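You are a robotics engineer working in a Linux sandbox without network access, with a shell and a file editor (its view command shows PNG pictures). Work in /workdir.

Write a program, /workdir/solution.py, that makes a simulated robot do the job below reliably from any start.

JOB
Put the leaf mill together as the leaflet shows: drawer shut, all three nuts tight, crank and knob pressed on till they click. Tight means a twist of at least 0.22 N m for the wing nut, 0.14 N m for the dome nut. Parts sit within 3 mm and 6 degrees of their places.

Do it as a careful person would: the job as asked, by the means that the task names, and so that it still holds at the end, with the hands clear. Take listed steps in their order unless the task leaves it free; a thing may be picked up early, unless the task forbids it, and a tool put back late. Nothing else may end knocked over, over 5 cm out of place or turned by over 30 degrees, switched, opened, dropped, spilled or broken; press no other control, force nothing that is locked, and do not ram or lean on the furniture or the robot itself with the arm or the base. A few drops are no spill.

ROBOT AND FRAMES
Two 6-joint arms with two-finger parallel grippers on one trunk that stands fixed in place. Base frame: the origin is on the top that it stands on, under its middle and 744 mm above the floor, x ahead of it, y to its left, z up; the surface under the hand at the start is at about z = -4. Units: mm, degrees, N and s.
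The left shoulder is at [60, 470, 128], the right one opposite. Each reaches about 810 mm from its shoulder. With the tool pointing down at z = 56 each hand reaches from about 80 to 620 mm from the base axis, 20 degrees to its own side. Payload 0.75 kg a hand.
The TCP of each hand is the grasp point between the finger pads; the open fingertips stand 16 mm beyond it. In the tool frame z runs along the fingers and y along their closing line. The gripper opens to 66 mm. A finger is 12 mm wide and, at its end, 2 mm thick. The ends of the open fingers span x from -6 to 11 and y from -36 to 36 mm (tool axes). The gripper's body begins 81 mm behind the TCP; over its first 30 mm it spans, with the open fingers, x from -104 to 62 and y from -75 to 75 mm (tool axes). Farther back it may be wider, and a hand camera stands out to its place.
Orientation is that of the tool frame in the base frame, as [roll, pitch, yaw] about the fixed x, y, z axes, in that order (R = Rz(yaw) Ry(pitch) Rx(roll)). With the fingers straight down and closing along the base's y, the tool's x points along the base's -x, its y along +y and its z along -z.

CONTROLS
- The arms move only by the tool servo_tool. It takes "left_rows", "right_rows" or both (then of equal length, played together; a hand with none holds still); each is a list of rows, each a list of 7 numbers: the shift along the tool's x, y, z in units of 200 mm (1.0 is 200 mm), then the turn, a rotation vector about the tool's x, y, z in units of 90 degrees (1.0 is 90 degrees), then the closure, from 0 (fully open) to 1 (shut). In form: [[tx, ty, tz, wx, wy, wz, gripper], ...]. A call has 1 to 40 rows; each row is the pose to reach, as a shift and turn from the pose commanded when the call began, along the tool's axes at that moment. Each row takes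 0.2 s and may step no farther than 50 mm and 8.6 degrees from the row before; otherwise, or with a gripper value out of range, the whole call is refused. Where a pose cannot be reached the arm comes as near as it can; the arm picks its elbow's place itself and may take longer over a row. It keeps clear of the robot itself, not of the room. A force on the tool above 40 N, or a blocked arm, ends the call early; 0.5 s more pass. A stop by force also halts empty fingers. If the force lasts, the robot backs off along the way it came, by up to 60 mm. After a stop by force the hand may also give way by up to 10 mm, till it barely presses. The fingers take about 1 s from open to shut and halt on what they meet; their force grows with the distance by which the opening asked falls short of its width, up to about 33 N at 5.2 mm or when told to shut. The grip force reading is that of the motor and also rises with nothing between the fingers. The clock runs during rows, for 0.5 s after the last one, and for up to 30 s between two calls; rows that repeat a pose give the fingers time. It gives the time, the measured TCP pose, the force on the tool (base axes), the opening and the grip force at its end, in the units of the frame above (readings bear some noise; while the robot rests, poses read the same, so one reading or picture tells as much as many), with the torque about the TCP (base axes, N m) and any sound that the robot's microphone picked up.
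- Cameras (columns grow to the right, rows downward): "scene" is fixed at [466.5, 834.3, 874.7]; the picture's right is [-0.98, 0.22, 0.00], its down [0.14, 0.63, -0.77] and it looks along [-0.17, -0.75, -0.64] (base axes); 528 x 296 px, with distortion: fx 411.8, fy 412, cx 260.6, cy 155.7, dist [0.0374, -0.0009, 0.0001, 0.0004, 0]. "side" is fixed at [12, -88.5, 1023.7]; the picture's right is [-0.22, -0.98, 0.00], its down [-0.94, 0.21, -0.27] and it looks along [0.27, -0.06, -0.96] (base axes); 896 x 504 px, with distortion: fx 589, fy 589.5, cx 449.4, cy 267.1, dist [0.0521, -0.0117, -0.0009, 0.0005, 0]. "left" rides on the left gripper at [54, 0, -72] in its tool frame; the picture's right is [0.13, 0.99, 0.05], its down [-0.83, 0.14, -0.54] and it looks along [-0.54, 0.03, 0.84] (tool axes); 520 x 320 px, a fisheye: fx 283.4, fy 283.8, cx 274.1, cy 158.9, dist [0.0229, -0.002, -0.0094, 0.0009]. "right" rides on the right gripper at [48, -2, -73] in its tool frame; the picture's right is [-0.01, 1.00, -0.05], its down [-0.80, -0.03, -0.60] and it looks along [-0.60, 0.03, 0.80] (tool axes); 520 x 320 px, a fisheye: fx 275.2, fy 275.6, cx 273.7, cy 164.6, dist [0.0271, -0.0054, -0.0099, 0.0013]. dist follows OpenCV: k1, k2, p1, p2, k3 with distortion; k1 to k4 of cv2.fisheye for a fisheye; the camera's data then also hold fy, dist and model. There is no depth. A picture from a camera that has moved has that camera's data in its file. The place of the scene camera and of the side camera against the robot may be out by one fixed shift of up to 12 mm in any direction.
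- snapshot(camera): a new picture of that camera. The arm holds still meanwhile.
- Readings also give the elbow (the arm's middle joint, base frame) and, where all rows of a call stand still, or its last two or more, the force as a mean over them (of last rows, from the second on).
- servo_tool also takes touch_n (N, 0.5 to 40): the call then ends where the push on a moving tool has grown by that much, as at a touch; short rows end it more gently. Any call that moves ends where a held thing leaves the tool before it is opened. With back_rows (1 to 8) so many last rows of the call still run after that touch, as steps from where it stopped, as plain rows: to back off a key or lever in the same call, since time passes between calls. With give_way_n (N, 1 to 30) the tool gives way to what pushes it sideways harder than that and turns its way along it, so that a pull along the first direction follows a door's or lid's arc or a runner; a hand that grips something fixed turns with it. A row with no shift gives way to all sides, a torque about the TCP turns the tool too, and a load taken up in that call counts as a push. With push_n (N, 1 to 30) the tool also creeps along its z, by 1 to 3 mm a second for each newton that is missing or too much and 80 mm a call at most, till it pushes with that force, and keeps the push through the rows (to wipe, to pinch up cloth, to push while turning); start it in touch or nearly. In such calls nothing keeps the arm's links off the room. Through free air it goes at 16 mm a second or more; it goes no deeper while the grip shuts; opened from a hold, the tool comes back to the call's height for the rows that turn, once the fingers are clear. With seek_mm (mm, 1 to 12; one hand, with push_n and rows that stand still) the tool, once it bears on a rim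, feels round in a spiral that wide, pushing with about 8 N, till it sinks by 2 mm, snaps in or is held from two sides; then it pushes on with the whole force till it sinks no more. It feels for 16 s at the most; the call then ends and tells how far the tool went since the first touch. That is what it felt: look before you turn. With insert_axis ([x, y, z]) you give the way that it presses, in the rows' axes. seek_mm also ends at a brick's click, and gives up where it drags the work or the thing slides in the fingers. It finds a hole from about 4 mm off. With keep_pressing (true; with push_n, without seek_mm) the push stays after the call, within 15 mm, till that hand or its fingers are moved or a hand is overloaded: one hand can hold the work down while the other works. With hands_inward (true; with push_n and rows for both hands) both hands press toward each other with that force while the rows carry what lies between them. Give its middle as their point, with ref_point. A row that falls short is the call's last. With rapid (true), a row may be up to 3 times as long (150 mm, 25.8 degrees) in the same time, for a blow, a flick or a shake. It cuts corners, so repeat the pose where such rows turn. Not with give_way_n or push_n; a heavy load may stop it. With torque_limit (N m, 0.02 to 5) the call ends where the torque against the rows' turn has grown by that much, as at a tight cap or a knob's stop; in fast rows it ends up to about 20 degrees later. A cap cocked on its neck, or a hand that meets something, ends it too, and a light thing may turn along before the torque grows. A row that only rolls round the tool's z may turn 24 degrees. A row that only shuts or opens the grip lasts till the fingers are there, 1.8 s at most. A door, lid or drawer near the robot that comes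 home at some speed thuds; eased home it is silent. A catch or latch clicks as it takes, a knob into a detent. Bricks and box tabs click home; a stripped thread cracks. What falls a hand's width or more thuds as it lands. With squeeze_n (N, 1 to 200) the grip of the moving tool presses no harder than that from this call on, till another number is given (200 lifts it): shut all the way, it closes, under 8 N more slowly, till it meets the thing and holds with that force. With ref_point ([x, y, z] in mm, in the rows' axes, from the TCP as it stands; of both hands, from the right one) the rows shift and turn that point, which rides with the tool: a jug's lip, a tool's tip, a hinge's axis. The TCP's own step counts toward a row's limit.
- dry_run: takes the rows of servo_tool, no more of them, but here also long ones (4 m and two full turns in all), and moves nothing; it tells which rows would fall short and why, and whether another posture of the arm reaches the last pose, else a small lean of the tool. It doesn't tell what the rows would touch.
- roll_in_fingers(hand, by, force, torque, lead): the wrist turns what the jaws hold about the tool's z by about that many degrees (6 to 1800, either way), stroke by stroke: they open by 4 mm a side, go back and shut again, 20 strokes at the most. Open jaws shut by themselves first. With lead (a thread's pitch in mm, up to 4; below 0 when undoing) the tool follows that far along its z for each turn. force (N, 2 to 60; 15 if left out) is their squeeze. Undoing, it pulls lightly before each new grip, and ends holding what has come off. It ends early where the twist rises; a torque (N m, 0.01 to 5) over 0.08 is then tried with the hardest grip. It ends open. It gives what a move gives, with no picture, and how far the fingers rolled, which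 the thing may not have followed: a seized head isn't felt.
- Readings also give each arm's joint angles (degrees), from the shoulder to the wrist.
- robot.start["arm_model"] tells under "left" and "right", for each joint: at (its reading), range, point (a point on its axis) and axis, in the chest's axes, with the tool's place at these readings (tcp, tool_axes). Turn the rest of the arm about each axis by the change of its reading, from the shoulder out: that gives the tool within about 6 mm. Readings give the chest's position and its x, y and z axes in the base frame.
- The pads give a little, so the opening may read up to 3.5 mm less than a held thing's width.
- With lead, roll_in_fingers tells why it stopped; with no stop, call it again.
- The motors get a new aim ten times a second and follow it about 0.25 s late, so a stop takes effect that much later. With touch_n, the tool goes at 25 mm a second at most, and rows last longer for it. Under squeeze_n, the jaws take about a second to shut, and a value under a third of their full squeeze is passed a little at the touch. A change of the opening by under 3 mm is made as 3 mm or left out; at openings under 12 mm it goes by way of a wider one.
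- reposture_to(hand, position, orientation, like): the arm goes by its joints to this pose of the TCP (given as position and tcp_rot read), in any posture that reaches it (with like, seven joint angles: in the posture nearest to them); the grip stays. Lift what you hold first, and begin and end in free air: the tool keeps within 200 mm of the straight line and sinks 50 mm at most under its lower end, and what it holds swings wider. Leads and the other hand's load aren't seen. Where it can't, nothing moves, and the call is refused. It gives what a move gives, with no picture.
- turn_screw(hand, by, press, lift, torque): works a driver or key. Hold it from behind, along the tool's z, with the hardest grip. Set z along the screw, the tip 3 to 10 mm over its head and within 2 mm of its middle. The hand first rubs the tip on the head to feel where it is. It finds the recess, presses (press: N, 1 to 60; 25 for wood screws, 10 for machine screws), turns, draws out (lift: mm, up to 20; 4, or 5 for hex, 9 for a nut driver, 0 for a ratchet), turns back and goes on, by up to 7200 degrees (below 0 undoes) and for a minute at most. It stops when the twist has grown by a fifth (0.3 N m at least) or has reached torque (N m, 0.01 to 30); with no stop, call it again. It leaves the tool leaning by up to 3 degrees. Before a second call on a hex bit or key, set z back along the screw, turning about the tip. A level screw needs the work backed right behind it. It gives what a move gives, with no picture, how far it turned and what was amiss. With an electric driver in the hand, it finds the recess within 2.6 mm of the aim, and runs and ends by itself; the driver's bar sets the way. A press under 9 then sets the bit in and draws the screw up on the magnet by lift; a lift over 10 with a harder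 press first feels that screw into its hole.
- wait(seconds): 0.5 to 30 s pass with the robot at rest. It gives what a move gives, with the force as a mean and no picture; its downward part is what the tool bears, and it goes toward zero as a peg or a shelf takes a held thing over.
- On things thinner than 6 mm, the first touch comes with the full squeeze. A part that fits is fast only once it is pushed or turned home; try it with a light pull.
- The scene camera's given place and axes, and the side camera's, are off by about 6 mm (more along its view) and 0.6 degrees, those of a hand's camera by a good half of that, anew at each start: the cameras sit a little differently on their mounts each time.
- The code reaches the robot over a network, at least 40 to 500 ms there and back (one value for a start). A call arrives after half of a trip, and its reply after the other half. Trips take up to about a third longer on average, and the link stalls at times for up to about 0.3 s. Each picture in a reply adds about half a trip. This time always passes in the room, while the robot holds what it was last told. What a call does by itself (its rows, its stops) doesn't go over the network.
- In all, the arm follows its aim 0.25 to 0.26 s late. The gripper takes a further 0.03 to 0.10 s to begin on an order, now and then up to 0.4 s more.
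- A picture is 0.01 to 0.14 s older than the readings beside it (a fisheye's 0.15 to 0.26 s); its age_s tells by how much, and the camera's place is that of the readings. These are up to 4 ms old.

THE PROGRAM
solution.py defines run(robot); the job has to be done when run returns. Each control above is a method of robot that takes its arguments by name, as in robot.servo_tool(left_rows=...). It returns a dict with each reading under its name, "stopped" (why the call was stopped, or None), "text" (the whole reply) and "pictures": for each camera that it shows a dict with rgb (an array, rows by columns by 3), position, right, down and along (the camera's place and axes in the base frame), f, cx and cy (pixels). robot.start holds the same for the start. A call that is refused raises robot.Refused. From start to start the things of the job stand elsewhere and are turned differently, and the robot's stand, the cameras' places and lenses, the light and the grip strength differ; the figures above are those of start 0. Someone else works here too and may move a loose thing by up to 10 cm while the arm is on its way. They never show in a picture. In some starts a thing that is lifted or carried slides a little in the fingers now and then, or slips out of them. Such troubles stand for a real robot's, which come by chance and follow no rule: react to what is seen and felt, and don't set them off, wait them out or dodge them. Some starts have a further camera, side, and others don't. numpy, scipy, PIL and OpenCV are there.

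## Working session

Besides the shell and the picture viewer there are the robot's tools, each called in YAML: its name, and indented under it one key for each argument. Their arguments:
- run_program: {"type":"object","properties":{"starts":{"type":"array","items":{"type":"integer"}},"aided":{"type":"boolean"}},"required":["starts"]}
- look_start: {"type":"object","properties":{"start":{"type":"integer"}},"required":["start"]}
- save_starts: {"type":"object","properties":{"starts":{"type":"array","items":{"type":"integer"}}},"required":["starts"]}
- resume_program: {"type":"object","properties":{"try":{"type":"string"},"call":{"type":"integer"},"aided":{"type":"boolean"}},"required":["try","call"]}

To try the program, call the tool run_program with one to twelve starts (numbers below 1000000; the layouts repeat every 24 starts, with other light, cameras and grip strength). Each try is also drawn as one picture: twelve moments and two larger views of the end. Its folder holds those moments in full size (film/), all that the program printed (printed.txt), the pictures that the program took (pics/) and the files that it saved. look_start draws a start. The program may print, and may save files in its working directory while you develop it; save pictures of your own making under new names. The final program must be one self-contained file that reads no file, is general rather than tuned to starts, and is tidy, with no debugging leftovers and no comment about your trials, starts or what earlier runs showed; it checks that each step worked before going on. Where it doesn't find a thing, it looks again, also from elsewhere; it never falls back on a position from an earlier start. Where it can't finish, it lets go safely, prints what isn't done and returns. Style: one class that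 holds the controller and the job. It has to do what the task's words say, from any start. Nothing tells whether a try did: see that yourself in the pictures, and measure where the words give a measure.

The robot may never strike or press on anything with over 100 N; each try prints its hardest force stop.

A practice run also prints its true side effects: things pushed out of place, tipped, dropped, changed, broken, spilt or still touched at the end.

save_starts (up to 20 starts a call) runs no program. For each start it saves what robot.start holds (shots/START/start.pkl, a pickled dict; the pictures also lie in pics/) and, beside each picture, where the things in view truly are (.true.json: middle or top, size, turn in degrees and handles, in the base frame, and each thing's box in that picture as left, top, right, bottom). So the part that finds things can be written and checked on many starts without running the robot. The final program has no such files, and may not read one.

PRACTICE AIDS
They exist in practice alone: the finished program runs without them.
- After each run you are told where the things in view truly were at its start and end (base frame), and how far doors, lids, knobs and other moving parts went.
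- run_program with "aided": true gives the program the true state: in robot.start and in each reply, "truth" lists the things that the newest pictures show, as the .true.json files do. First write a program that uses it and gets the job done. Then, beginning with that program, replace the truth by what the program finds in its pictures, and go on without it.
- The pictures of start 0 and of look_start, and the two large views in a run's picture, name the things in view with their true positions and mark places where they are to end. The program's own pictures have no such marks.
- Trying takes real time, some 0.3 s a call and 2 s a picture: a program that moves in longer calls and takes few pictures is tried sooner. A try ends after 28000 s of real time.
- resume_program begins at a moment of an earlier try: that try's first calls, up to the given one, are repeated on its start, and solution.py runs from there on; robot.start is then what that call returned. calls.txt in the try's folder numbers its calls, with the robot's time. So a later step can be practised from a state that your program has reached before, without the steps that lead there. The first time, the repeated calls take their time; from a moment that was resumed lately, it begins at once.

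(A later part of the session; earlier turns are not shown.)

```bash
cd /workdir; cat src/a_geom.py src/b_calib.py src/c_shape.py
```

```text
"""Puts the leaf mill together as its leaflet shows."""
from contextlib import suppress
from types import SimpleNamespace

import cv2
import numpy as np
from scipy.fft import fft2, ifft2
from scipy.ndimage import binary_erosion
from scipy.spatial import ConvexHull, cKDTree
from scipy.spatial.transform import Rotation

# ---------------------------------------------------------------- poses

EX, EY, EZ = np.eye(3)
CROSS = np.array([np.cross(np.eye(3), axis).ravel() for axis in np.eye(3)])


def turn(vector):
    """Rotation matrix of a rotation vector in degrees (or of many)."""
    vector = np.radians(vector)
    angle = np.sqrt((vector * vector).sum(-1))[..., None, None] + 1e-12
    cross = (vector @ CROSS).reshape(*vector.shape, 3) / angle
    return np.eye(3) + np.sin(angle) * cross + (1 - np.cos(angle)) * cross @ cross


def turn_of(matrix):
    return Rotation.from_matrix(matrix).as_rotvec(degrees=True)


def pose(place=(0, 0, 0), axes=np.eye(3)):
    result = np.zeros((*np.broadcast_shapes(np.shape(place)[:-1], np.shape(axes)[:-2]), 4, 4))
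    result[..., :3, :3], result[..., :3, 3], result[..., 3, 3] = axes, place, 1
    return result


def upright(place, yaw=0.0):
    return pose(place, turn(np.multiply.outer(yaw, EZ)))


def shifted(frame, by):
    return pose(frame[..., :3, 3] + by, frame[..., :3, :3])


def inverse(frame):
    return np.linalg.inv(frame)


def apply(frame, points):
    return np.asarray(points, float) @ frame[:3, :3].T + frame[:3, 3]


def unit(vectors):
    return vectors / (np.linalg.norm(vectors, axis=-1, keepdims=True) + 1e-12)


def length(vector):
    return np.linalg.norm(vector, axis=-1)


def heading(vector):
    return np.degrees(np.arctan2(vector[..., 1], vector[..., 0]))


def arccos(value):
    return np.degrees(np.arccos(np.clip(value, -1, 1)))


def wrapped(angle, period=360.0):
    return (angle + period / 2) % period - period / 2


def hand_axes(yaw, lean=0.0):
    """Fingers down, the camera looking towards yaw, the fingertips swung forward by lean."""
    return turn(EZ * yaw) @ turn(EY * (180.0 - lean))


def line(start, goal, step, degrees, ease=False):
    """Poses from after start up to goal, in steps of at most so many mm and degrees."""
    shift, twist = goal[:3, 3] - start[:3, 3], turn_of(start[:3, :3].T @ goal[:3, :3])
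    return [pose(start[:3, 3] + shift * share, start[:3, :3] @ turn(twist * share))
            for share in shares(max(length(shift) / step, length(twist) / degrees), ease)]


def shares(steps, ease):
    """Shares of a way, ending with 1; eased, the first and last steps are shorter."""
    sizes = np.ones(int(steps) + 1)
    if ease and steps > 0.5:
        sizes = np.r_[0.5, sizes[1:], 0.5, 0.2]
    return np.cumsum(sizes) / sizes.sum()


# ---------------------------------------------------------------- arms

SIDES = {"right": 1, "left": -1}
UPPER_ARM, FOREARM, HAND_LENGTH = np.array([59.55, 0.0, 300.0]), 300.0, 199.7
JOINT_AXES = (EZ, EY, EY, EZ, EY, EZ)
JOINT_RANGE = np.array([[-170, -100, 26, -170, 15, -170], [170, 66, 173, 170, 122, 170]])
JOINT_GIVE = np.array([0.7, 0.19, 0.23, 0.6, 0.5, 7.0])  # degrees for each N m

# Spread of an arm's unknown errors: a turn and a shift at each joint and at the camera,
# the sag of each joint under the arm's weight, and the camera's focal length in percent.
ERROR_SPREAD = np.array([
    .2, .2, 1.5, 1, 1, 1, .1, .5, .1, .3, .3, .3, .1, .7, .1, .5, .5, .5,
    .1, .1, 2.5, .5, .5, .5, .1, 2.5, .1, .3, .3, .3, .1, .1, 2.5, .3, .3, .3,
    .4, .4, .4, 3, 3, 3, .01, .05, .1, .3, .5, .1, .2])


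def shoulder(hand):
    return np.array([60.0, -470.0 * SIDES[hand], 128.0])


def tool_poses(hand, joints, errors):
    """Tool poses (n, 4, 4) at joint readings (n, 6), for an arm with these errors."""
    links = (shoulder(hand), 0 * EZ, UPPER_ARM, FOREARM * EZ, 0 * EZ, 0 * EZ)
    sag = np.zeros_like(joints)
    for _ in range(2 if errors.any() else 1):
        place, axes, chain = np.zeros((len(joints), 3)), np.eye(3), []
        for i, error in enumerate(errors[:36].reshape(6, 6)):
            place = place + axes @ (links[i] + error[3:])
            axes = axes @ turn(error[:3]) @ turn(np.outer(joints[:, i] + sag[:, i], JOINT_AXES[i]))
            chain.append((place, axes @ JOINT_AXES[i]))
        masses = (((chain[2][0] + place) / 2, 3), (place + axes @ [-12, 0, 80], 6))
        sag = errors[42:48] * np.transpose([
            sum(np.cross(mass - at, axis)[:, 2] * 0.008 for mass, last in masses if i < last)
            for i, (at, axis) in enumerate(chain)])
    return pose(place + axes[:, :, 2] * HAND_LENGTH, axes)


def read_pose(hand, joints):
    return tool_poses(hand, np.array([joints], float), 0 * ERROR_SPREAD)[0]


def joints_at(hand, frame):
    """Joint angles at which the tool reads as frame (or many); too far off, the arm is stretched."""
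    wrist = frame[..., :3, 3] - frame[..., :3, 2] * HAND_LENGTH - shoulder(hand)
    span, upper, crook = length(wrist), length(UPPER_ARM), heading(UPPER_ARM[::-2])
    lift = arccos(wrist[..., 2] / span) - crook - arccos((upper ** 2 + span ** 2 - FOREARM ** 2) / (2 * upper * span))
    elbow = 180 + crook - arccos((upper ** 2 + FOREARM ** 2 - span ** 2) / (2 * upper * FOREARM))
    rest = turn(np.multiply.outer(lift + elbow, -EY)) @ turn(np.multiply.outer(heading(wrist), -EZ)) @ frame[..., :3, :3]
    return np.stack([heading(wrist), lift, elbow, heading(rest[..., 2]), arccos(rest[..., 2, 2]),
                     heading(rest[..., 2, :2] * [-1, 1])], -1)


def joints_for(arm, goals):
    """Joint readings (n, 6) at which the calibrated tool truly stands at the goals (n, 4, 4)."""
    joints = joints_at(arm.name, np.array(goals))
    for _ in range(3):
        read = tool_poses(arm.name, joints, 0 * arm.errors) @ inverse(tool_poses(arm.name, joints, arm.errors)) @ goals
        joints = joints_at(arm.name, read)
    return joints


def joint_torques(hand, joints, force, at):
    """The torques (N m) with which a point of the tool exerts a force."""
    points = tool_poses(hand, joints + np.eye(7, 6) * 0.01, 0 * ERROR_SPREAD)[:, :3] @ np.append(at, 1)
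    return (points[:6] - points[6]) @ force / np.radians(10)


def joint_lag(joints, way):
    """Degrees by which weight and friction keep the joints from their aims, as they turn this way."""
    _, lift, elbow, roll, bend, _ = np.radians(joints)
    fore = np.sin(lift + elbow) + 0.25 * np.sin(lift + elbow + bend * np.cos(roll))
    whole = fore + 1.3 * np.sin(lift + 0.2)
    return way * [0.14, 0.1 + 0.39 * whole, 0.38, 0.15, 0.19, 0.15] - [0, 0.59 * whole, 0.42 * fore, 0, 0, 0]


def leeway(joints):
    """Degrees to the nearest end of a joint's range."""
    return np.minimum(joints - JOINT_RANGE[0], JOINT_RANGE[1] - joints).min(-1)


def within_reach(arm, tools):
    """Tool poses, drawn in where the elbow would be stretched and tilted where the wrist is overbent."""
    for _ in range(12):
        joints = joints_for(arm, tools)
        far, bent = joints[:, 2:3] < JOINT_RANGE[0, 2] + 2, joints[:, 4:5] > JOINT_RANGE[1, 4] - 2
        if not (far | bent).any():
            break
        inward = unit((shoulder(arm.name) - tools[:, :3, 3]) * [1, 1, 0])
        tools = pose(tools[:, :3, 3] + 8 * far * inward, turn(2 * bent * np.cross(EZ, inward)) @ tools[:, :3, :3])
    return tools


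def joint_path(arm, start, goal, step=30.0):
    """Joint angles from after start up to goal, in steps of about so many mm at the tool."""
    tools = tool_poses(arm.name, np.linspace(start, goal, 9), 0 * ERROR_SPREAD)
    way = np.linalg.norm(np.diff(tools[:, :3, 3], axis=0), axis=1).sum()
    angle = np.linalg.norm(turn_of(tools[:-1, :3, :3].transpose(0, 2, 1) @ tools[1:, :3, :3]), axis=1).sum()
    return [start + (goal - start) * share for share in shares(max(way / step, angle / 7.5), ease=True)]


# ---------------------------------------------------------------- cameras

def project(view, points):
    """Pixels of points of the room in a hand camera's fisheye picture."""
    local = (points - view.pose[:3, 3]) @ view.pose[:3, :3]
    off = np.hypot(local[..., 0], local[..., 1]) + 1e-9
    angle = np.arctan2(off, local[..., 2])
    k, square = view.dist, angle * angle
    bent = angle * (1 + square * (k[0] + square * (k[1] + square * (k[2] + square * k[3]))))
    return local[..., :2] * (np.where(angle < 1.3, bent, 9.0) / off)[..., None] * view.focal + view.middle


def sample(image, pixels, how=cv2.INTER_LINEAR):
    """The image's values at pixels (rows, columns, 2); zero outside."""
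    return cv2.remap(image, np.ascontiguousarray(pixels, np.float32), None, how)


def table_grid(low, high, step, height):
    x, y = np.meshgrid(np.arange(low[0], high[0], step), np.arange(low[1], high[1], step))
    return np.dstack([x, y, np.full(x.shape, height)])


def masked_blur(image, mask, sigma):
    weight = cv2.GaussianBlur(mask, (0, 0), sigma) + 1e-6
    if image.ndim == 3:
        mask, weight = mask[..., None], weight[..., None]
    return cv2.GaussianBlur(image * mask, (0, 0), sigma) / weight


def disc(radius):
    return cv2.getStructuringElement(cv2.MORPH_ELLIPSE, (2 * radius + 1,) * 2)


# ---------------------------------------------------------------- calibration on the table's grain

# Where the hands look from: x, y, z, the camera's heading, the lean and the sideways roll.
LOOKOUTS = {
    "left": [(405, 100, 220, -50, 0, 8), (330, 20, 215, -110, -5, -8), (200, -10, 210, -10, -12, 6),
             (150, 70, 260, -75, -14, -8), (210, 170, 200, -160, -15, 10), (300, 160, 265, -40, -13, -5),
             (400, 160, 200, 45, -20, -10), (440, 240, 230, -105, -17, 8), (290, 210, 200, 30, -10, 12),
             (130, 190, 215, -10, -10, -8), (220, 290, 230, -130, -16, -6), (340, 300, 250, -45, -10, 10),
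             (300, 400, 280, -20, 0, 0)],
    "right": [(480, -480, 230, -20, -18, 5), (480, -360, 260, -85, -10, -8), (360, -500, 215, 80, -20, -6),
              (300, -470, 235, -80, -12, 8), (260, -400, 200, 140, -8, -6), (230, -330, 215, -100, -10, 10),
              (340, -370, 270, 10, -15, 0), (440, -290, 210, 110, -15, 8), (450, -190, 225, 25, -12, -8),
              (310, -250, 200, -40, -16, 10), (170, -270, 230, 140, -12, -10), (150, -180, 200, 40, -14, 8),
              (170, -70, 215, 0, -6, -8), (270, -140, 265, 65, -12, 0), (390, -70, 220, 130, -10, 6),
              (300, -20, 205, -45, -14, -10), (290, -190, 205, 160, -18, 10)]}
PARKED = {"left": pose((300, 400, 280), hand_axes(-20)), "right": pose((300, -470, 270), hand_axes(10))}
CALIBRATION_ROUNDS = ((22, (10, 6, 4, 2, 2, 1)), (6, (2, 1, 0.5)), (3, (0.5, 0.4, 0.3)))


def grain_map(view, grid):
    """The wood grain of the bare table as seen from above, and where it is seen."""
    pixels = project(view, grid)
    colour = sample(cv2.GaussianBlur(np.log(view.rgb.astype(np.float32) + 10), (0, 0), 0.6), pixels)
    offset = grid - view.pose[:3, 3]
    seen = (sample(view.clear, pixels, cv2.INTER_NEAREST) > 0) & (
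        np.hypot(offset[..., 0], offset[..., 1]) < -1.3 * offset[..., 2])
    if seen.any():
        odd = cv2.medianBlur(colour, 5) - np.median(colour[seen][::7], axis=0)
        seen &= (np.abs(odd[..., 1]) < 0.4) & (np.abs(odd[..., 0] - odd[..., 2]) < 0.25) & (
            np.abs(odd[..., 0] - odd[..., 1]) < 0.15)
    mask = cv2.erode(seen.astype(np.float32), disc(2))
    grey = colour @ np.float32([0.3, 0.5, 0.2])
    grain = masked_blur(grey, mask, 1) - masked_blur(grey, mask, 4)
    return mask * grain / np.sqrt(masked_blur(grain * grain, mask, 4) + 1e-5), mask


def grain_matches(views, height, reach):
    """Spots of the table seen in two views: the views' numbers and the rays in each camera."""
    step, half, gap = 1.25, 14, 16
    grid = table_grid((-40, -640), (580, 480), step, height)
    maps = [grain_map(view, grid) for view in views]
    edge = half + reach
    inner = np.pad(np.ones(np.subtract(grid.shape[:2], 2 * edge), bool), edge)
    usable = [((cv2.blur(mask, (2 * half + 1,) * 2) > 0.97) & inner)[::gap, ::gap] for _, mask in maps]
    pairs, rays, random = [], [], np.random.default_rng(0)
    for i, j in zip(*np.triu_indices(len(views), 1)):
        for y, x in random.permutation(np.argwhere(usable[i] & usable[j]) * gap)[:20 if reach > 10 else 50]:
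            fit = cv2.matchTemplate(maps[j][0][y - edge:y + edge + 1, x - edge:x + edge + 1],
                                    maps[i][0][y - half:y + half + 1, x - half:x + half + 1], cv2.TM_CCOEFF_NORMED)
            _, best, _, (u, v) = cv2.minMaxLoc(fit)
            if best < 0.55 or min(u, v) == 0 or max(u, v) == 2 * reach:
                continue
            near = fit[v - 1:v + 2, u - 1:u + 2]
            skew = (near[0, 2] + near[2, 0] - near[0, 0] - near[2, 2]) / 4
            bend = np.array([[2 * best - near[1, 0] - near[1, 2], skew], [skew, 2 * best - near[0, 1] - near[2, 1]]])
            if np.linalg.eigvalsh(bend)[0] < 0.03:
                continue
            slip = np.linalg.solve(bend, [near[1, 2] - near[1, 0], near[2, 1] - near[0, 1]]) / 2 + [u - reach, v - reach]
            spots = grid[y, x], grid[y, x] + [*slip * step, 0]
            pairs.append((i, j))
            rays.append([(spot - views[k].pose[:3, 3]) @ views[k].pose[:3, :3] for k, spot in zip((i, j), spots)])
    return np.array(pairs), unit(np.array(rays))


def camera_poses(arm, joints, errors):
    return tool_poses(arm.name, joints, errors) @ arm.mount @ pose(errors[39:42], turn(errors[36:39]))


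def place_view(view):
    """Sets a view's pose and lens from its arm's calibration."""
    view.pose = camera_poses(view.arm, view.joints[None], view.arm.errors)[0]
    view.focal = view.arm.focal * (1 + view.arm.errors[48] / 100)


def calibrate(arms, views, height, rounds):
    """Fits the arms' errors and the table's height so that all views agree on the grain.

    Returns the height and the median disagreement in mm.
    """
    size = len(ERROR_SPREAD)
    stiffness = np.append(np.tile(ERROR_SPREAD, len(arms)), 1e3) ** -2
    own = [[i for i, view in enumerate(views) if view.arm is arm] for arm in arms]
    joints = np.array([view.joints for view in views])
    for reach, tolerances in rounds:
        pairs, rays = grain_matches(views, height, reach)
        first = np.concatenate([arm.errors for arm in arms] + [[height]])
        values = first.copy()
        outward = np.cross(np.cross(EZ, rays), rays)
        outward = unit(outward) * np.arccos(rays[..., 2:]) / 100

        def gaps(values):
            frames, zoom = np.empty((len(views), 4, 4)), np.empty(len(views))
            for k, arm in enumerate(arms):
                frames[own[k]] = camera_poses(arm, joints[own[k]], values[k * size:(k + 1) * size])
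                zoom[own[k]] = (values - first)[k * size + 48]
            along = np.einsum("mkij,mkj->mki", frames[pairs, :3, :3], rays - outward * zoom[pairs, None])
            origin = frames[pairs, :3, 3]
            depth = (values[-1] - origin[..., 2:]) / along[..., 2:]
            spots = origin + along * depth
            return (spots[:, 0, :2] - spots[:, 1, :2]) * 600 / depth.sum(1)

        for count, tolerance in enumerate(np.repeat(tolerances, 4)):
            gap = gaps(values)
            if count % 12 == 0:
                slope = np.transpose([(gaps(values + d) - gap).ravel() / 1e-3 for d in np.eye(len(values)) * 1e-3])
            weight = np.repeat((1 + (gap ** 2).sum(1) / (2 * tolerance) ** 2) ** -2, 2) / max(1, tolerance) ** 2
            values = values - np.linalg.solve(slope.T * weight @ slope + np.diag(stiffness),
                                              slope.T @ (weight * gap.ravel()) + stiffness * values)
        height = values[-1]
        for k, arm in enumerate(arms):
            arm.errors = values[k * size:(k + 1) * size]
        for view in views:
            place_view(view)
    return height, float(np.median(np.linalg.norm(gaps(values), axis=1)))


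# ---------------------------------------------------------------- shapes

def lathe(*profile, at=np.eye(4)):
    """A body of revolution. Its profile lists (radius, height) from the bottom to the top;
    a third entry marks a rounded corner, which shows only as an outline."""
    corners = np.array([corner[:2] for corner in profile], float)
    along = np.roll(corners, -1, 0) - corners
    normals = unit(along[:, ::-1] * [1, -1])
    rows = []

    def swept(flat, angles):
        return np.c_[flat[0] * np.cos(angles), flat[0] * np.sin(angles), np.full(len(angles), flat[1])]

    for i, corner in enumerate(corners):
        angles = np.linspace(0, 2 * np.pi, round(corner[0] * 4.1), endpoint=False)
        rows.append(np.c_[swept(corner, angles), swept((1, 0), angles + np.pi / 2), swept(normals[i - 1], angles),
                          swept(normals[i], angles), np.full(len(angles), len(profile[i]) == 2)])
        angles, count = np.arange(40) * np.pi / 20, round(length(along[i]) / 1.53)
        for share in (np.arange(count) + 0.5) / max(count, 1):
            rows.append(np.c_[swept(corner + along[i] * share, angles), swept(unit(along[i]), angles),
                              swept(normals[i], angles - np.pi / 40), swept(normals[i], angles + np.pi / 40), 0 * angles])
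    rows = np.vstack(rows)
    rows[:, :12] = np.c_[apply(at, rows[:, :3]), (rows[:, 3:12].reshape(-1, 3) @ at[:3, :3].T).reshape(-1, 9)]

    def inside(points):
        local = apply(inverse(at), points)
        radius, height = np.hypot(local[..., 0], local[..., 1]), local[..., 2]
        result = np.zeros(radius.shape, bool)
        for (r, z), (dr, dz) in zip(corners, along):
            if dz:
                result ^= ((height > z) != (height > z + dz)) & (radius < r + dr * (height - z) / dz)
        return result

    return rows, inside


def block(xs, ys, zs, at=np.eye(4)):
    """A box; a single number stands for a span to both sides."""
    spans = np.array([span if np.ndim(span) else (-span, span) for span in (xs, ys, zs)], float)
    spans.sort()
    rows, axes = [], np.eye(3)
    for a, b, c in ((0, 1, 2), (1, 2, 0), (2, 0, 1)):
        count = max(1, round(np.ptp(spans[a]) / 1.53))
        for i, j in ((0, 0), (0, 1), (1, 0), (1, 1)):
            line = np.outer(spans[a, 0] + np.ptp(spans[a]) * (np.arange(count) + 0.5) / count, axes[a])
            ways = np.array([axes[a], axes[b] * (2 * i - 1), axes[c] * (2 * j - 1)]) @ at[:3, :3].T
            rows.append(np.c_[apply(at, line + axes[b] * spans[b, i] + axes[c] * spans[c, j]),
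                              np.tile([*ways.ravel(), 1], (count, 1))])

    def inside(points):
        local = apply(inverse(at), points)
        return ((local > spans[:, 0]) & (local <= spans[:, 1])).all(-1)

    return np.vstack(rows), inside


def rod(radius, low, high, x=0.0, y=0.0):
    return lathe((0, low), (radius, low), (radius, high), (0, high), at=pose((x, y, 0)))


def shape(*bodies, holes=()):
    """Joins bodies and cuts holes. The result holds points on all edges and outlines, each
    with its direction and its two faces' normals, and a 1 mm grid of what is solid."""

    def inside(points):
        solid = np.any([test(points) for _, test in bodies], axis=0)
        for _, test in holes:
            solid &= ~test(points)
        return solid

    rows = [body[0] for body in bodies]
    for cut, _ in holes:
        rows.append(cut * [1, 1, 1, 1, 1, 1, -1, -1, 1, -1, -1, 1, 1])
    rows = np.vstack(rows)
    points, first, second, sharp = rows[:, :3], rows[:, 6:9], rows[:, 9:12], rows[:, 12] > 0
    buried = inside(points + 0.3 * unit(first + second))
    flush = inside(points + 0.3 * (first - second)) != inside(points + 0.3 * (second - first))
    rows = rows[~buried & ~(flush & sharp) & inside(points - 0.3 * unit(first + second))]
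    low, high = np.floor(points.min(0)) - 1, np.ceil(points.max(0)) + 2
    across = np.stack(np.meshgrid(0, *map(np.arange, low[1:], high[1:]), indexing="ij"), -1)[0]
    solid = np.array([inside(across + EX * x) for x in np.arange(low[0], high[0])])
    cells, skin = np.argwhere(solid) + low, np.argwhere(solid & ~binary_erosion(solid)) + low
    skin = skin[np.unique(skin // 2.5, axis=0, return_index=True)[1]]
    return SimpleNamespace(points=rows[:, :3], along=rows[:, 3:6], first=rows[:, 6:9], second=rows[:, 9:12],
                           sharp=rows[:, 12] > 0, low=low, solid=solid, top=points[:, 2].max(),
                           middle=cells.mean(0), core=np.random.default_rng(0).choice(cells, 150), skin=skin,
                           radius=np.linalg.norm(points[:, :2], axis=1).max())


def is_solid(form, points):
    cells = np.clip(np.rint(points - form.low).astype(int), 0, np.array(form.solid.shape) - 1)
    return form.solid[cells[..., 0], cells[..., 1], cells[..., 2]]


# A finger's sections along the tool's z: z, where its inner and its outer face begin in x,
# where both end, and its thickness.
FINGER = np.array([[-85, -23, -23, 35, 30], [-55, -17, -23, 33, 29], [-42, -14, -26, 26, 27], [16, -1.5, -1.5, 9.5, 2]])
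PAD = np.array([3.5, 0.7, 15.5])  # the middle between the fingertips, in the tool frame


def finger_points(opening):
    """Corners of the two fingers' sections (finger, section, corner, xyz) in the tool frame."""
    heights = np.array([-75, -65, -55, -42, -34, -26, -18, -10, -3, 3, 8, 12, 16.0])
    inner, outer, front, thick = (np.interp(heights, FINGER[:, 0], column) for column in FINGER.T[1:])
    corners = (inner, 0 * thick), (outer, thick), (front, 0 * thick), (front, thick)
    return np.array([[[x, PAD[1] + side * (opening / 2 + y), heights] for x, y in corners]
                     for side in (-1, 1)]).transpose(0, 3, 1, 2)


def hand_points(opening):
    """Points on the fingers, their rail, the camera, the bracket and the wrist, in the tool frame."""
    corners = finger_points(opening)
    points = list(np.linspace(corners[:, :, :2], corners[:, :, 2:], 5).reshape(-1, 3))
    for xs, y, z in (((-24, 24), 75, -77), ((-24, 24), 75, -100), ((34, 66), 10, -71), ((-104, -34), 24, -104)):
        points += [(x, across, z) for x in np.linspace(*xs, 6 if z > -90 else 4)
                   for across in np.linspace(-y, y, 1 + y // (5 if z > -90 else 12))]
    return np.array(points + [(x, y, z) for x in (-35, 35) for y in (-35, 35) for z in (-150, -200)])


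def clear_of_fingers(view, opening):
    """The part of a hand camera's picture that shows the room."""
    tool = tool_poses(view.arm.name, view.joints[None], view.arm.errors)[0]
    mask = np.ones(view.rgb.shape[:2], np.uint8)
    for finger in project(view, apply(tool, finger_points(opening))):
        for lower, upper in zip(finger, finger[1:]):
            cv2.fillConvexPoly(mask, cv2.convexHull(np.vstack([lower, upper]).round().astype(np.int32)), 0)
    rows, columns = np.indices(mask.shape)
    mask[np.hypot(columns - view.middle[0], rows - view.middle[1]) > view.focal[0] * 1.02] = 0
    return cv2.erode(mask, disc(4), borderValue=0)
```

```bash
cd /workdir; cat src/d_fit.py src/e_parts.py src/f_find.py
```

```text
# ---------------------------------------------------------------- fitting shapes to pictures

def edge_field(rgb, sigma=0.8):
    """Per pixel: edge strength squared, split by the doubled angle of its normal, and its total."""
    image = cv2.GaussianBlur(rgb.astype(np.float32), (0, 0), sigma)
    level = cv2.blur(image, (9, 9)) + 25
    dx, dy = (cv2.Sobel(image, cv2.CV_32F, *order, scale=1 / 8) / level for order in ((1, 0), (0, 1)))
    mean = np.full((1, 3), 1 / 3, np.float32)
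    xx, yy, xy = cv2.transform(dx * dx, mean), cv2.transform(dy * dy, mean), cv2.transform(dx * dy, mean)
    return cv2.merge([xx - yy, 2 * xy, xx + yy])


def edge_response(view, pixels, normals):
    """At pixels (points, places, 2): the strength of edges across the normals, and the same as -1 to 1."""
    field = sample(view.edges, pixels)
    across = field[..., 0] * (normals[:, :1] ** 2 - normals[:, 1:] ** 2) + field[..., 1] * 2 * normals[:, :1] * normals[:, 1:]
    return across, across / (field[..., 2] + FAINT_EDGE ** 2)


FAINT_EDGE = 0.025
RAY_STEPS = np.r_[2.5:20:1.25, 20:120:3]


def hidden_by(thing, frame, points, eye):
    local, eye = apply(inverse(frame), points) / thing.scale, apply(inverse(frame), eye) / thing.scale
    return is_solid(thing.form, local[:, None] + unit(eye - local)[:, None] * RAY_STEPS[:, None]).any(1)


def seen_edges(thing, frame, view, others=()):
    """Numbers of the shape's points that show as an edge in this view."""
    form = thing.form
    to_eye = apply(inverse(frame), view.pose[:3, 3]) / thing.scale - form.points
    first, second = (np.einsum("ij,ij->i", normal, to_eye) > 0 for normal in (form.first, form.second))
    chosen = np.flatnonzero((first != second) | (first & form.sharp))
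    for blocker, where in [(None, None), (thing, frame)] + [(other, other.pose) for other in others]:
        if not len(chosen):
            break
        outward = unit(form.first[chosen] + form.second[chosen])
        points = apply(frame, (form.points[chosen] + 0.8 * outward) * thing.scale)
        if blocker is None:
            chosen = chosen[sample(view.clear, project(view, points)[:, None], cv2.INTER_NEAREST)[:, 0] > 0]
        else:
            chosen = chosen[~hidden_by(blocker, where, points, view.pose[:3, 3])]
    return chosen


def drawn_edges(thing, frame, view, chosen):
    """Edge points in the room, their pixels, their normals, and the pixels' change per mm."""
    points = apply(frame, thing.form.points[chosen] * thing.scale)
    pixels = project(view, points[:, None] + np.vstack([np.zeros(3), np.eye(3) * 0.1]))
    slope = (pixels[:, 1:] - pixels[:, :1]) * 10
    along = unit(np.einsum("ni,nij->nj", thing.form.along[chosen] @ frame[:3, :3].T, slope))
    return points, pixels[:, 0], along[:, ::-1] * [1, -1], slope


def agreement(thing, frame, views, others=(), moves=np.eye(4)[None]):
    """For each small move of the frame: the share of the shape's edges that the pictures bear out."""
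    total, count = np.zeros(len(moves)), 8
    for view in views:
        chosen = seen_edges(thing, frame, view, others)
        chosen = chosen[::1 + len(chosen) * len(moves) // 200000]
        if len(chosen):
            points, _, normals, _ = drawn_edges(thing, frame, view, chosen)
            moved = (points @ moves[:, :3, :3].reshape(-1, 3).T).reshape(len(points), -1, 3) + moves[:, :3, 3]
            total += edge_response(view, project(view, moved), normals)[1].sum(0)
            count += len(chosen)
    return total / count


def flat_grid(reach, step):
    """Level vectors on a grid, none longer than reach."""
    marks = np.arange(-(reach // step), reach // step + 1) * step
    return np.array([(x, y, 0) for x in marks for y in marks if np.hypot(x, y) <= reach])


def edge_offsets(view, pixels, normals, reach):
    """How far along each normal the nearest clear edge lies, and how clear it is."""
    steps = np.arange(-np.ceil(reach) - 1, np.ceil(reach) + 1.5)
    across, clarity = edge_response(view, pixels[:, None] + normals[:, None] * steps[:, None], normals)
    strength = np.sqrt(np.maximum(across, 0))
    before, here, after = strength[:, :-2], strength[:, 1:-1], strength[:, 2:]
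    merit = (here >= before) * (here > after) * clarity[:, 1:-1] * np.sqrt(here) * np.exp(-0.5 * (steps[1:-1] / reach) ** 2)
    at = np.arange(len(pixels)), merit.argmax(1)
    offset = steps[1:-1][at[1]] + 0.5 * (after - before)[at] / np.maximum((2 * here - before - after)[at], 1e-6)
    return np.where(merit[at] > 0, offset, 0), np.where(merit[at] > 0, clarity[:, 1:-1][at], 0)


def fit(thing, frame, views, spread, others=(), reaches=(3, 2, 1.2), about=None, grow=0.0, guess=(0,) * 6):
    """Refines a thing's pose. spread: how far it may shift along and turn about the axes of
    the frame about (its own by default); grow: by how many percent its size may be changed.
    guess: the shift and turn to begin with. Returns the pose and the share of edges matched."""
    about = frame if about is None else about
    stiffness, change, quality = np.maximum([*spread, grow], 1e-4) ** -2.0, np.append(guess, 0.0), 0.0
    local, scale = inverse(about) @ frame, thing.scale
    frame = about @ pose(change[:3], turn(change[3:6])) @ local
    for reach in reaches:
        seen = [(view, chosen) for view in views if len(chosen := seen_edges(thing, frame, view, others))]
        for _ in range(3 if seen else 0):
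            rows = []
            for view, chosen in seen:
                points, pixels, normals, slope = drawn_edges(thing, frame, view, chosen)
                pull = np.einsum("nij,nj->ni", slope, normals)
                swell = np.einsum("ni,ni->n", pull, points - frame[:3, 3]) / 100
                pull, lever = pull @ about[:3, :3], apply(inverse(about), points) - change[:3]
                rows.append(np.c_[pull, np.radians(np.cross(lever, pull)), swell, *edge_offsets(view, pixels, normals, reach)])
            rows = np.vstack(rows)
            slope, offset = rows[:, :7], rows[:, 7]
            weight = rows[:, 8] / (1 + (offset / reach) ** 2) ** 2
            quality = weight.sum() / (len(weight) + 8)
            change += np.linalg.solve(slope.T * weight @ slope + np.diag(stiffness),
                                      slope.T @ (weight * offset) - stiffness * change)
            frame = about @ pose(change[:3], turn(change[3:6])) @ local
            if grow:
                thing.scale = scale * (1 + change[6] / 100)
    return pose(frame[:3, 3], turn(turn_of(frame[:3, :3]))), quality


def locate(thing, frame, views, spread, others=(), about=None):
    """As fit, but it first searches round the pose, so the thing may be well off it."""
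    about = frame if about is None else about
    draws = np.random.default_rng(0).normal(size=(1500, 6)) * np.sign(spread)
    draws[0] = 0
    guesses = draws * spread
    scores = agreement(thing, frame, views, others, about @ pose(guesses[:, :3], turn(guesses[:, 3:])) @ inverse(about))
    best = np.argsort(0.003 * length(draws) ** 2 - scores)[:3]
    fits = [fit(thing, frame, views, spread, others, about=about, guess=guesses[i]) for i in (0, *best)]
    return fits[np.argmax([quality for _, quality in fits] + np.array([0.02, 0, 0, 0]))]


# ---------------------------------------------------------------- the parts, at their middle size

FRONT, SILL, SOCKET_TOP, DECK, STUD_TOP, STUD_SPAN = -47.0, 12.6, 66.9, 72.4, 123.8, 73.5
PLATE_REST, PLATE_TOP = 12.5, 107.7
SPINDLE_FOOT, SPINDLE_LENGTH, CRANK_FOOT, CRANK_TOP, CRANK_THROW = 62.4, 145.0, 184.1, 195.0, 78.3


def tube(outer, inner, low, high):
    return lathe((inner, low), (outer, low), (outer, high), (inner, high))


def stud(low, high, thread, y=0.0):
    return lathe((0, low), (3.6, low), (3.6, high - thread, 0), (3.9, high - thread + 1), (3.9, high - 1, 0),
                 (3, high), (0, high), at=pose(EY * y))


def build_forms():
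    """The shape of each thing. Its origin lies in the middle of its foot, its z points up,
    and in the finished mill all are turned alike."""
    wings = []
    for yaw in (0, 180):
        end = upright((0, 0, 0), yaw) @ pose((0, 13.6, 15.2), turn(EX * 47))
        wings += [block(1.8, (-10, 0), 4.9, at=end),
                  lathe((0, -1.8), (5, -1.8), (5, 1.8), (0, 1.8), at=end @ pose(axes=turn(EY * 90)))]
    return {
        "base": shape(block((FRONT, 49.7), 93, (55.3, DECK)), block((FRONT, 49.7), (40.4, 93), (SILL, 55.3)),
                      block((FRONT, 49.7), (-93, -40.4), (SILL, 55.3)), block((40, 49.7), 40.4, (SILL, 55.3)),
                      block((-55.3, 58), 105, (0, SILL)), tube(32.2, 28.6, DECK, 76.4),
                      *[stud(DECK, STUD_TOP, 18, side * STUD_SPAN) for side in (-1, 1)],
                      holes=[lathe((12.2, 55.3), (19.2, 55.3), (19.2, DECK), (0, DECK), (0, 58.7), (9, 58.7),
                                   (9, SOCKET_TOP), (12.2, SOCKET_TOP))]),
        "drawer": shape(block((0, 80.5), 38.5, (0, 3)), block((0, 80.5), (35.7, 38.5), (3, 39.7)),
                        block((0, 80.5), (-38.5, -35.7), (3, 39.7)), block((77.7, 80.5), 35.7, (3, 39.7)),
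                        block((0, 2.8), 35.7, (3, 39.7)), block((-8.5, 0), 44.3, (0, 44)),
                        lathe((0, 8.5), (3.5, 8.5), (3.5, 13), (8.3, 16), (8.3, 25), (6.5, 26.5), (0, 26.5),
                              at=pose((0, 0, 22.8), turn(EY * -90)))),
        "clamp plate": shape(block(28.1, 89, (0, 8.1)), holes=[
            rod(17.9, 0, 8.1), rod(4.3, 0, 8.1, 0, STUD_SPAN), rod(4.3, 0, 8.1, 0, -STUD_SPAN)]),
        "hopper": shape(lathe((14.1, 0), (16.8, 0), (16.8, 7), (25.9, 7), (35.8, 30, 0), (45, 56), (42.2, 56),
                              (33.3, 30, 0), (14.1, 10))),
        "peg block": shape(block(24.3, 24.3, (0, 32.5)), holes=[rod(4.3, 4, 32.5)]),
        "bearing bar": shape(block(11.6, 51.6, (8, 15.3)), block(11.6, (47.1, 51.6), (0, 8)),
                             block(11.6, (-51.6, -47.1), (0, 8)), holes=[rod(6.9, 8, 15.3)]),
        "crank": shape(tube(10.4, 4.2, 0, 10.9), block(7, (5 - CRANK_THROW, -7), (0, 10.9)),
                       rod(9.6, 0, 10.9, 0, -CRANK_THROW), rod(2.9, 10.9, 31.3, 0, -CRANK_THROW)),
        "ring burr": shape(lathe((19.5, 0), (27, 0), (27, 27), (20.7, 27))),
        "cone burr": shape(lathe((4.4, 0), (17.8, 0), (9.3, 18.6, 0), (9.3, 25.4), (4.4, 25.4))),
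        "foot bearing": shape(lathe((0, 0), (8.4, 0), (8.4, 23.4), (4.3, 23.4), (4.3, 4), (0, 4))),
        "spacer": shape(tube(8.6, 4.2, 0, 26.8)),
        "wing nut": shape(tube(7.9, 3.9, 0, 11.4), *wings),
        "flanged bush": shape(lathe((3.9, 0), (6.3, 0), (6.3, 6.5), (11.4, 6.5), (11.4, 14.3), (3.9, 14.3))),
        "nylon collar": shape(tube(10.6, 3.9, 0, 11.6)),
        "dome nut": shape(lathe((0, 0), (12.9, 0), (12.9, 11, 0), (11.6, 15, 0), (7.3, 18.5, 0), (0, 20.3, 0))),
        "knob": shape(lathe((0, 0), (8.9, 0), (8.9, 9.8, 0), (12, 14, 0), (13.7, 23, 0), (12.1, 29.9),
                            (6, 32.4, 0), (0, 33, 0))),
        "spindle": shape(stud(0, SPINDLE_LENGTH, 13))}


def pinch(width, tip, x=0.0, y=0.0, yaws=(0,), leans=(0,), roll=0.0, gap=7.0, spare=False):
    """Ways to take a part: the pads close on that width at x, y and reach down to the height
    tip. They come down with a gap to each side. A spare way serves only to move it about."""
    return [SimpleNamespace(width=width, point=np.array([x, y, tip]), lean=lean, gap=gap, spare=spare,
                            axes=turn(EX * roll) @ hand_axes(yaw, lean)) for yaw in yaws for lean in leans]


def round_pinch(width, tip, yaws=(0,), gap=7.0):
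    """From above, or aslant where something is in the way."""
    return pinch(width, tip, yaws=yaws, gap=gap) + pinch(width, tip, yaws=yaws, leans=(-20, 20, 35), gap=5, spare=True)


def hand_on(grasp, scale):
    """The tool's pose in the frame of the part that it takes."""
    corner = abs(grasp.axes[2] * [5.5, 0, 4]).sum()
    return pose(grasp.point * scale + EZ * corner - grasp.axes @ (PAD - 4 * EZ), grasp.axes)


def fingertips(yaw, lean=0.0):
    """The tool's pose with the middle between the fingertips at the origin."""
    return pose(axes=hand_axes(yaw, lean)) @ pose(-PAD)


def kind(tint, period=0, grasps=(), count=1):
    """tint: the colour against the table's. period: the turn after which it looks the same, 0 if round."""
    return SimpleNamespace(tint=np.array(tint), period=period, grasps=list(grasps), count=count, shiny=tint is BRASS)


BRASS, GLARE, RED, WOOD = (-0.5, 0.15, 0.75), (0.3, -0.08, 0.1), (-0.37, 0.57, -0.16), (-0.38, 0.14, 0.2)
BAR_END = pinch(23.2, 11, y=-38, yaws=(90,), leans=(0, 20), gap=5, spare=True)
KINDS = {
    "base": kind(WOOD, 360),
    "drawer": kind(WOOD, 360, [grasp for y in (-17, 17) for grasp in pinch(11.3, 22, -2.85, y, (90, -90), (0, 20, -20))]),
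    "clamp plate": kind(RED, 180, pinch(56.2, 1.5, yaws=(90,), leans=(24, 30), gap=4)
                        + pinch(11, 0.5, 22.6, yaws=(90, -90), leans=(0, 20), gap=5, spare=True)),
    "hopper": kind((-1.2, 0.55, 0.62), 0, pinch(5.8, 41, y=39.7, yaws=(0, 180), roll=-18)),
    "peg block": kind(WOOD, 90),
    "bearing bar": kind(RED, 180, round_pinch(23.2, 5, (90,)) + BAR_END),
    "crank": kind((-0.46, -0.11, -0.2), 360, round_pinch(20.8, 2.5, (90, -90))
                  + pinch(14, 2.5, y=-40, yaws=(90, -90), spare=True)),
    "ring burr": kind((-0.7, -0.06, -0.14), 0, pinch(54, 14, leans=(26, 31, 36), gap=5)
                      + pinch(7.5, 14, y=23.3, yaws=(0, 180), leans=(0, -15), gap=5, spare=True)),
    "cone burr": kind((-0.35, -0.03, -0.04), 0, pinch(18.6, 17.5, leans=(26, 32)) + pinch(18.6, 18, leans=(0, -15), spare=True)),
    "spacer": kind((-0.9, -0.06, -0.16), 0, round_pinch(17.2, 14), count=2),
    "knob": kind((-0.75, 0.12, -0.14), 0, round_pinch(27.4, 16, (90,))),
    "nylon collar": kind((0.35, -0.08, -0.2), 0, round_pinch(21.2, 3)),
    "dome nut": kind(BRASS, 0, round_pinch(25.8, 3)),
    "foot bearing": kind(BRASS, 0, round_pinch(16.8, 14, gap=5)),
    "flanged bush": kind(BRASS, 0, round_pinch(22.8, 7.5)),
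    "wing nut": kind(BRASS, 180, round_pinch(15.8, 3, (90,)), count=2),
    "spindle": kind((-0.3, 0.0, 0.0), 0, pinch(7, 85))}


def step(name, z, y=0.0, stops=(), tight=0.0, rim=0.0, period=None):
    """A step of the leaflet: the part's foot goes to y, z in the mill. On the way down it first meets
    something at the first of the stops, and the others are heights where it may have caught. If the last
    mm are tight, it is pressed home by a rim of that width. period: the turns that are as good at the goal."""
    return SimpleNamespace(name=name, y=y, z=z, stops=stops, tight=tight, rim=rim, thing=None, tries=0, snug=False,
                           period=KINDS[name].period if period is None else period)


def on_spindle(step):
    return step.y == 0 and step.stops[0] > 190


WING_NUT_TWIST, DOME_NUT_TWIST = 0.42, 0.28  # N m as read, with a margin for the wrist's friction
DOWN_STUD, DOWN_SPINDLE = (STUD_TOP, 120, 115, 110, 105, 100), (207.3, 203, 198, 193, 188)
STEPS = [
    step("drawer", SILL, stops=(SILL + 25,)),
    step("foot bearing", 58.7, stops=(SOCKET_TOP,), tight=4.2, rim=12.7),
    step("spindle", SPINDLE_FOOT, stops=(82.1, 78, 73, 68)),
    step("cone burr", 82.1, stops=(*DOWN_SPINDLE, 183, 178, 173)),
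    step("ring burr", DECK, stops=(207.3, 203, 82), tight=3, rim=47.7),
    *[step("spacer", DECK, side * STUD_SPAN, (*DOWN_STUD, 95)) for side in (1, -1)],
    step("clamp plate", 99.5, stops=(207.3, 203, 127, *DOWN_STUD[1:-1])),
    *[step("wing nut", 115.9, side * STUD_SPAN, DOWN_STUD[:2], period=0) for side in (1, -1)],
    step("hopper", 100.6, stops=(207.3, 203, 111, 103.6)),
    step("bearing bar", 148.9, stops=(199.3, 195, 190, 160, 153)),
    step("flanged bush", 157.8, stops=(*DOWN_SPINDLE, 167), tight=2.5, rim=16),
    step("nylon collar", 172.1, stops=DOWN_SPINDLE),
    step("crank", CRANK_FOOT, stops=DOWN_SPINDLE[:-1], tight=4.5, rim=15.5),
    step("dome nut", CRANK_TOP, stops=DOWN_SPINDLE[:1], tight=8.5),
    step("knob", CRANK_TOP, -CRANK_THROW, (215.5, 211.5, 206.5, 202), tight=4.5, period=180)]

# The leaflet leans behind the mill; these points, in the mill's frame, keep the hands off it.
LEAFLET = np.array([(200 + 0.55 * z, y, z) for y in np.arange(-255, 230, 6.0) for z in np.arange(0, 290, 6.0)])


# ---------------------------------------------------------------- searching the table

TABLE = (20, -610), (620, 350)  # the corners of the part that is searched


class Chart:
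    """The edges that many views agree on, as seen from above on level planes."""

    STEP = 1.4

    def __init__(self, views, height, low, high):
        self.low, self.height, self.fields, self.layers = np.array(low[:2], float), height, [], {}
        self.size = tuple(cv2.getOptimalDFTSize(int(side / self.STEP)) for side in np.subtract(high[:2], low[:2]))
        for view in views:
            eye = view.pose[:3, 3]
            coarse = table_grid(eye - 480, eye + 480, 16, height)
            seen = coarse[self.weight(view, coarse, project(view, coarse)) > 0]
            if len(seen):
                grid = table_grid(seen.min(0) - 16, seen.max(0) + 16, self.STEP, height)
                pixels = project(view, grid)
                rgb, weight = sample(view.rgb, pixels), 3000 * self.weight(view, grid, pixels)[..., None]
                edges = edge_field(rgb)
                self.fields.append((eye, grid[0, 0, :2], [np.dstack([values * weight, weight]).astype(np.int16) for values in (
                    edges[..., :2] / (edges[..., 2:] + FAINT_EDGE ** 2), tints(rgb, view))]))

    @staticmethod
    def weight(view, grid, pixels):
        offset = grid - view.pose[:3, 3]
        distance = np.linalg.norm(offset, axis=-1)
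        return sample(view.clear, pixels, cv2.INTER_NEAREST) * np.clip(-offset[..., 2] / distance - 0.5, 0, 0.3) * (
            1000 / np.maximum(distance, 150))

    def mean(self, which, height):
        """The views' mean of the edges (0) or the tints (1) at that height."""
        total = np.zeros((*self.size[::-1], 3 + which), np.float32)
        for eye, corner, fields in self.fields:
            zoom = (eye[2] - height) / (eye[2] - self.height)
            shift = (eye[:2] + (corner - eye[:2]) * zoom - self.low) / self.STEP
            total += cv2.warpAffine(fields[which], np.c_[np.eye(2) * zoom, shift], self.size)
        return total[..., :-1] / (total[..., -1:] + 200)

    def layer(self, height):
        """The spectrum of the edges at that height."""
        if height not in self.layers:
            self.layers = dict(list(self.layers.items())[-5:])
            self.layers[height] = fft2(self.mean(0, height) @ np.complex64([1, 1j]))
        return self.layers[height]

    def stencil(self, places, values):
        """The spectrum that gathers a layer's values from these places (x + iy) around each spot."""
        kernel, at = np.zeros(self.size[::-1], np.complex64), np.round(-places / self.STEP)
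        np.add.at(kernel, (at.imag.astype(int) % self.size[1], at.real.astype(int) % self.size[0]), values)
        return fft2(kernel)

    def spots(self, thing, rest, yaws, count):
        """The likeliest poses of a thing that rests like this, turned by one of the yaws."""
        form, up = thing.form, rest[2, :3]
        first, second = form.first @ up > 0.01, form.second @ up > 0.01
        chosen = np.flatnonzero(((first != second) | (first & form.sharp)) & (np.abs(form.along @ up) < 0.8))
        lifted = form.points[chosen] + 0.8 * unit(form.first[chosen] + form.second[chosen])
        chosen = chosen[~is_solid(form, lifted[:, None] + up * RAY_STEPS[:, None]).any(1)]
        points, core = apply(rest, form.points[chosen] * thing.scale), apply(rest, form.core * thing.scale)
        along = form.along[chosen] @ rest[:3, :3].T
        bands = np.round((points[:, 2].max() - points[:, 2]) / 5).astype(int)
        weights = 1 / (np.abs(unit(along[:, :2]) @ unit(along[:, :2]).T) > 0.94).sum(1)  # all directions count alike
        sizes = np.bincount(bands, weights)
        groups = [bands == band for band in np.argsort(-sizes)[:3] if sizes[band] > 0.2 * sizes.max()]
        weights /= weights @ np.sum(groups, axis=0)
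        wrong = fft2(np.minimum(colour_penalty(thing, self.mean(1, np.percentile(core[:, 2], 75))), 0.5).astype(np.float32))
        best, best_yaw = np.full(self.size[::-1], -1.0), np.zeros(self.size[::-1])
        for yaw in yaws:
            flat = np.array([1, 1j, 0]) * np.exp(1j * np.radians(yaw))
            total = wrong * self.stencil(core @ flat, -1 / len(core))
            for group in groups:
                total += self.layer(round(points[group, 2].mean())) * self.stencil(
                    points[group] @ flat, -np.exp(-2j * np.angle(along[group] @ flat)) * weights[group])
            score = ifft2(total).real
            best_yaw[score > best] = yaw
            best = np.maximum(best, score)
        found = []
        for _ in range(count):
            _, score, _, at = cv2.minMaxLoc(best)
            found.append((score, upright((*(self.low + np.multiply(at, self.STEP)), 0), best_yaw[at[::-1]]) @ rest))
            cv2.circle(best, at, 9, -1, -1)
        return found


def middle_of(thing):
    return apply(thing.pose, thing.form.middle * thing.scale)


def resting_poses(thing):
    """The unlike ways in which a thing can lie on a level face at height 0."""
    hull = ConvexHull(thing.form.points)
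    downs, corners = hull.equations[:, :3], hull.points[hull.vertices]
    if not thing.kind.period:
        downs = np.c_[length(downs[:, :2]), 0 * downs[:, 1], downs[:, 2]]
    downs = unit(np.unique(np.vstack([-EZ, downs]).round(3), axis=0))
    depths = (corners @ downs.T).max(0)
    heights, kept = depths - downs @ thing.form.middle, []
    for i in np.argsort(heights):
        twins = downs[i] * [[1, 1, 1], [-1, -1, 1]][:1 + (thing.kind.period == 180)]
        tipped = turn(8 * unit(np.cross(downs[i], np.random.default_rng(0).normal(size=(100, 3))))) @ downs[i]
        steady = heights[i] < min(45, ((corners - thing.form.middle) @ tipped.T).max(0).min())
        if steady and all((twins @ downs[k]).max() < 0.96 for k in kept):
            kept.append(i)
    return [pose(EZ * depths[i] * thing.scale, Rotation.align_vectors([-EZ], [downs[i]])[0].as_matrix()) for i in kept]


def nearest_views(thing, frame, views, count):
    """The views that show a thing best."""
    middle = apply(frame, thing.form.middle * thing.scale)
    showing = [view for view in views if sample(view.clear, project(view, middle[None, None]), cv2.INTER_NEAREST)[0, 0]]
    return sorted(showing, key=lambda view: length(view.pose[:3, 3] - middle))[:count]


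def tints(rgb, view):
    """Colours against the table's in that view: brightness, redness and yellowness, as logarithms."""
    table = np.percentile(view.rgb[::6, ::6][view.clear[::6, ::6] > 0], 65, axis=0)
    return np.log((rgb + 10.0) / (table + 10)) @ [[0.33, 1, 0], [0.34, -1, 1], [0.33, 0, -1]]


def colour_penalty(thing, tint):
    own = thing.kind.tint
    spread = [0.17, 0.06 + 0.15 * abs(own[1]), 0.09 + 0.25 * max(own[2], 0)]
    odd, to_glare = (tint - own) / spread, (GLARE - own) / spread
    glare = np.clip(odd @ to_glare / (to_glare @ to_glare), 0, float(thing.kind.shiny))
    return 0.15 * np.maximum(0.0, length(odd - np.multiply.outer(glare, to_glare)) - 2) + 0.12 * glare


def tint_of(thing, frame, views):
    points, seen = apply(frame, thing.form.core * thing.scale), [np.zeros(3)]
    for view in views:
        pixels = project(view, points)[:, None]
        seen.append(tints(sample(view.rgb, pixels)[sample(view.clear, pixels, cv2.INTER_NEAREST) > 0], view))
    return np.median(np.vstack(seen), axis=0)
```

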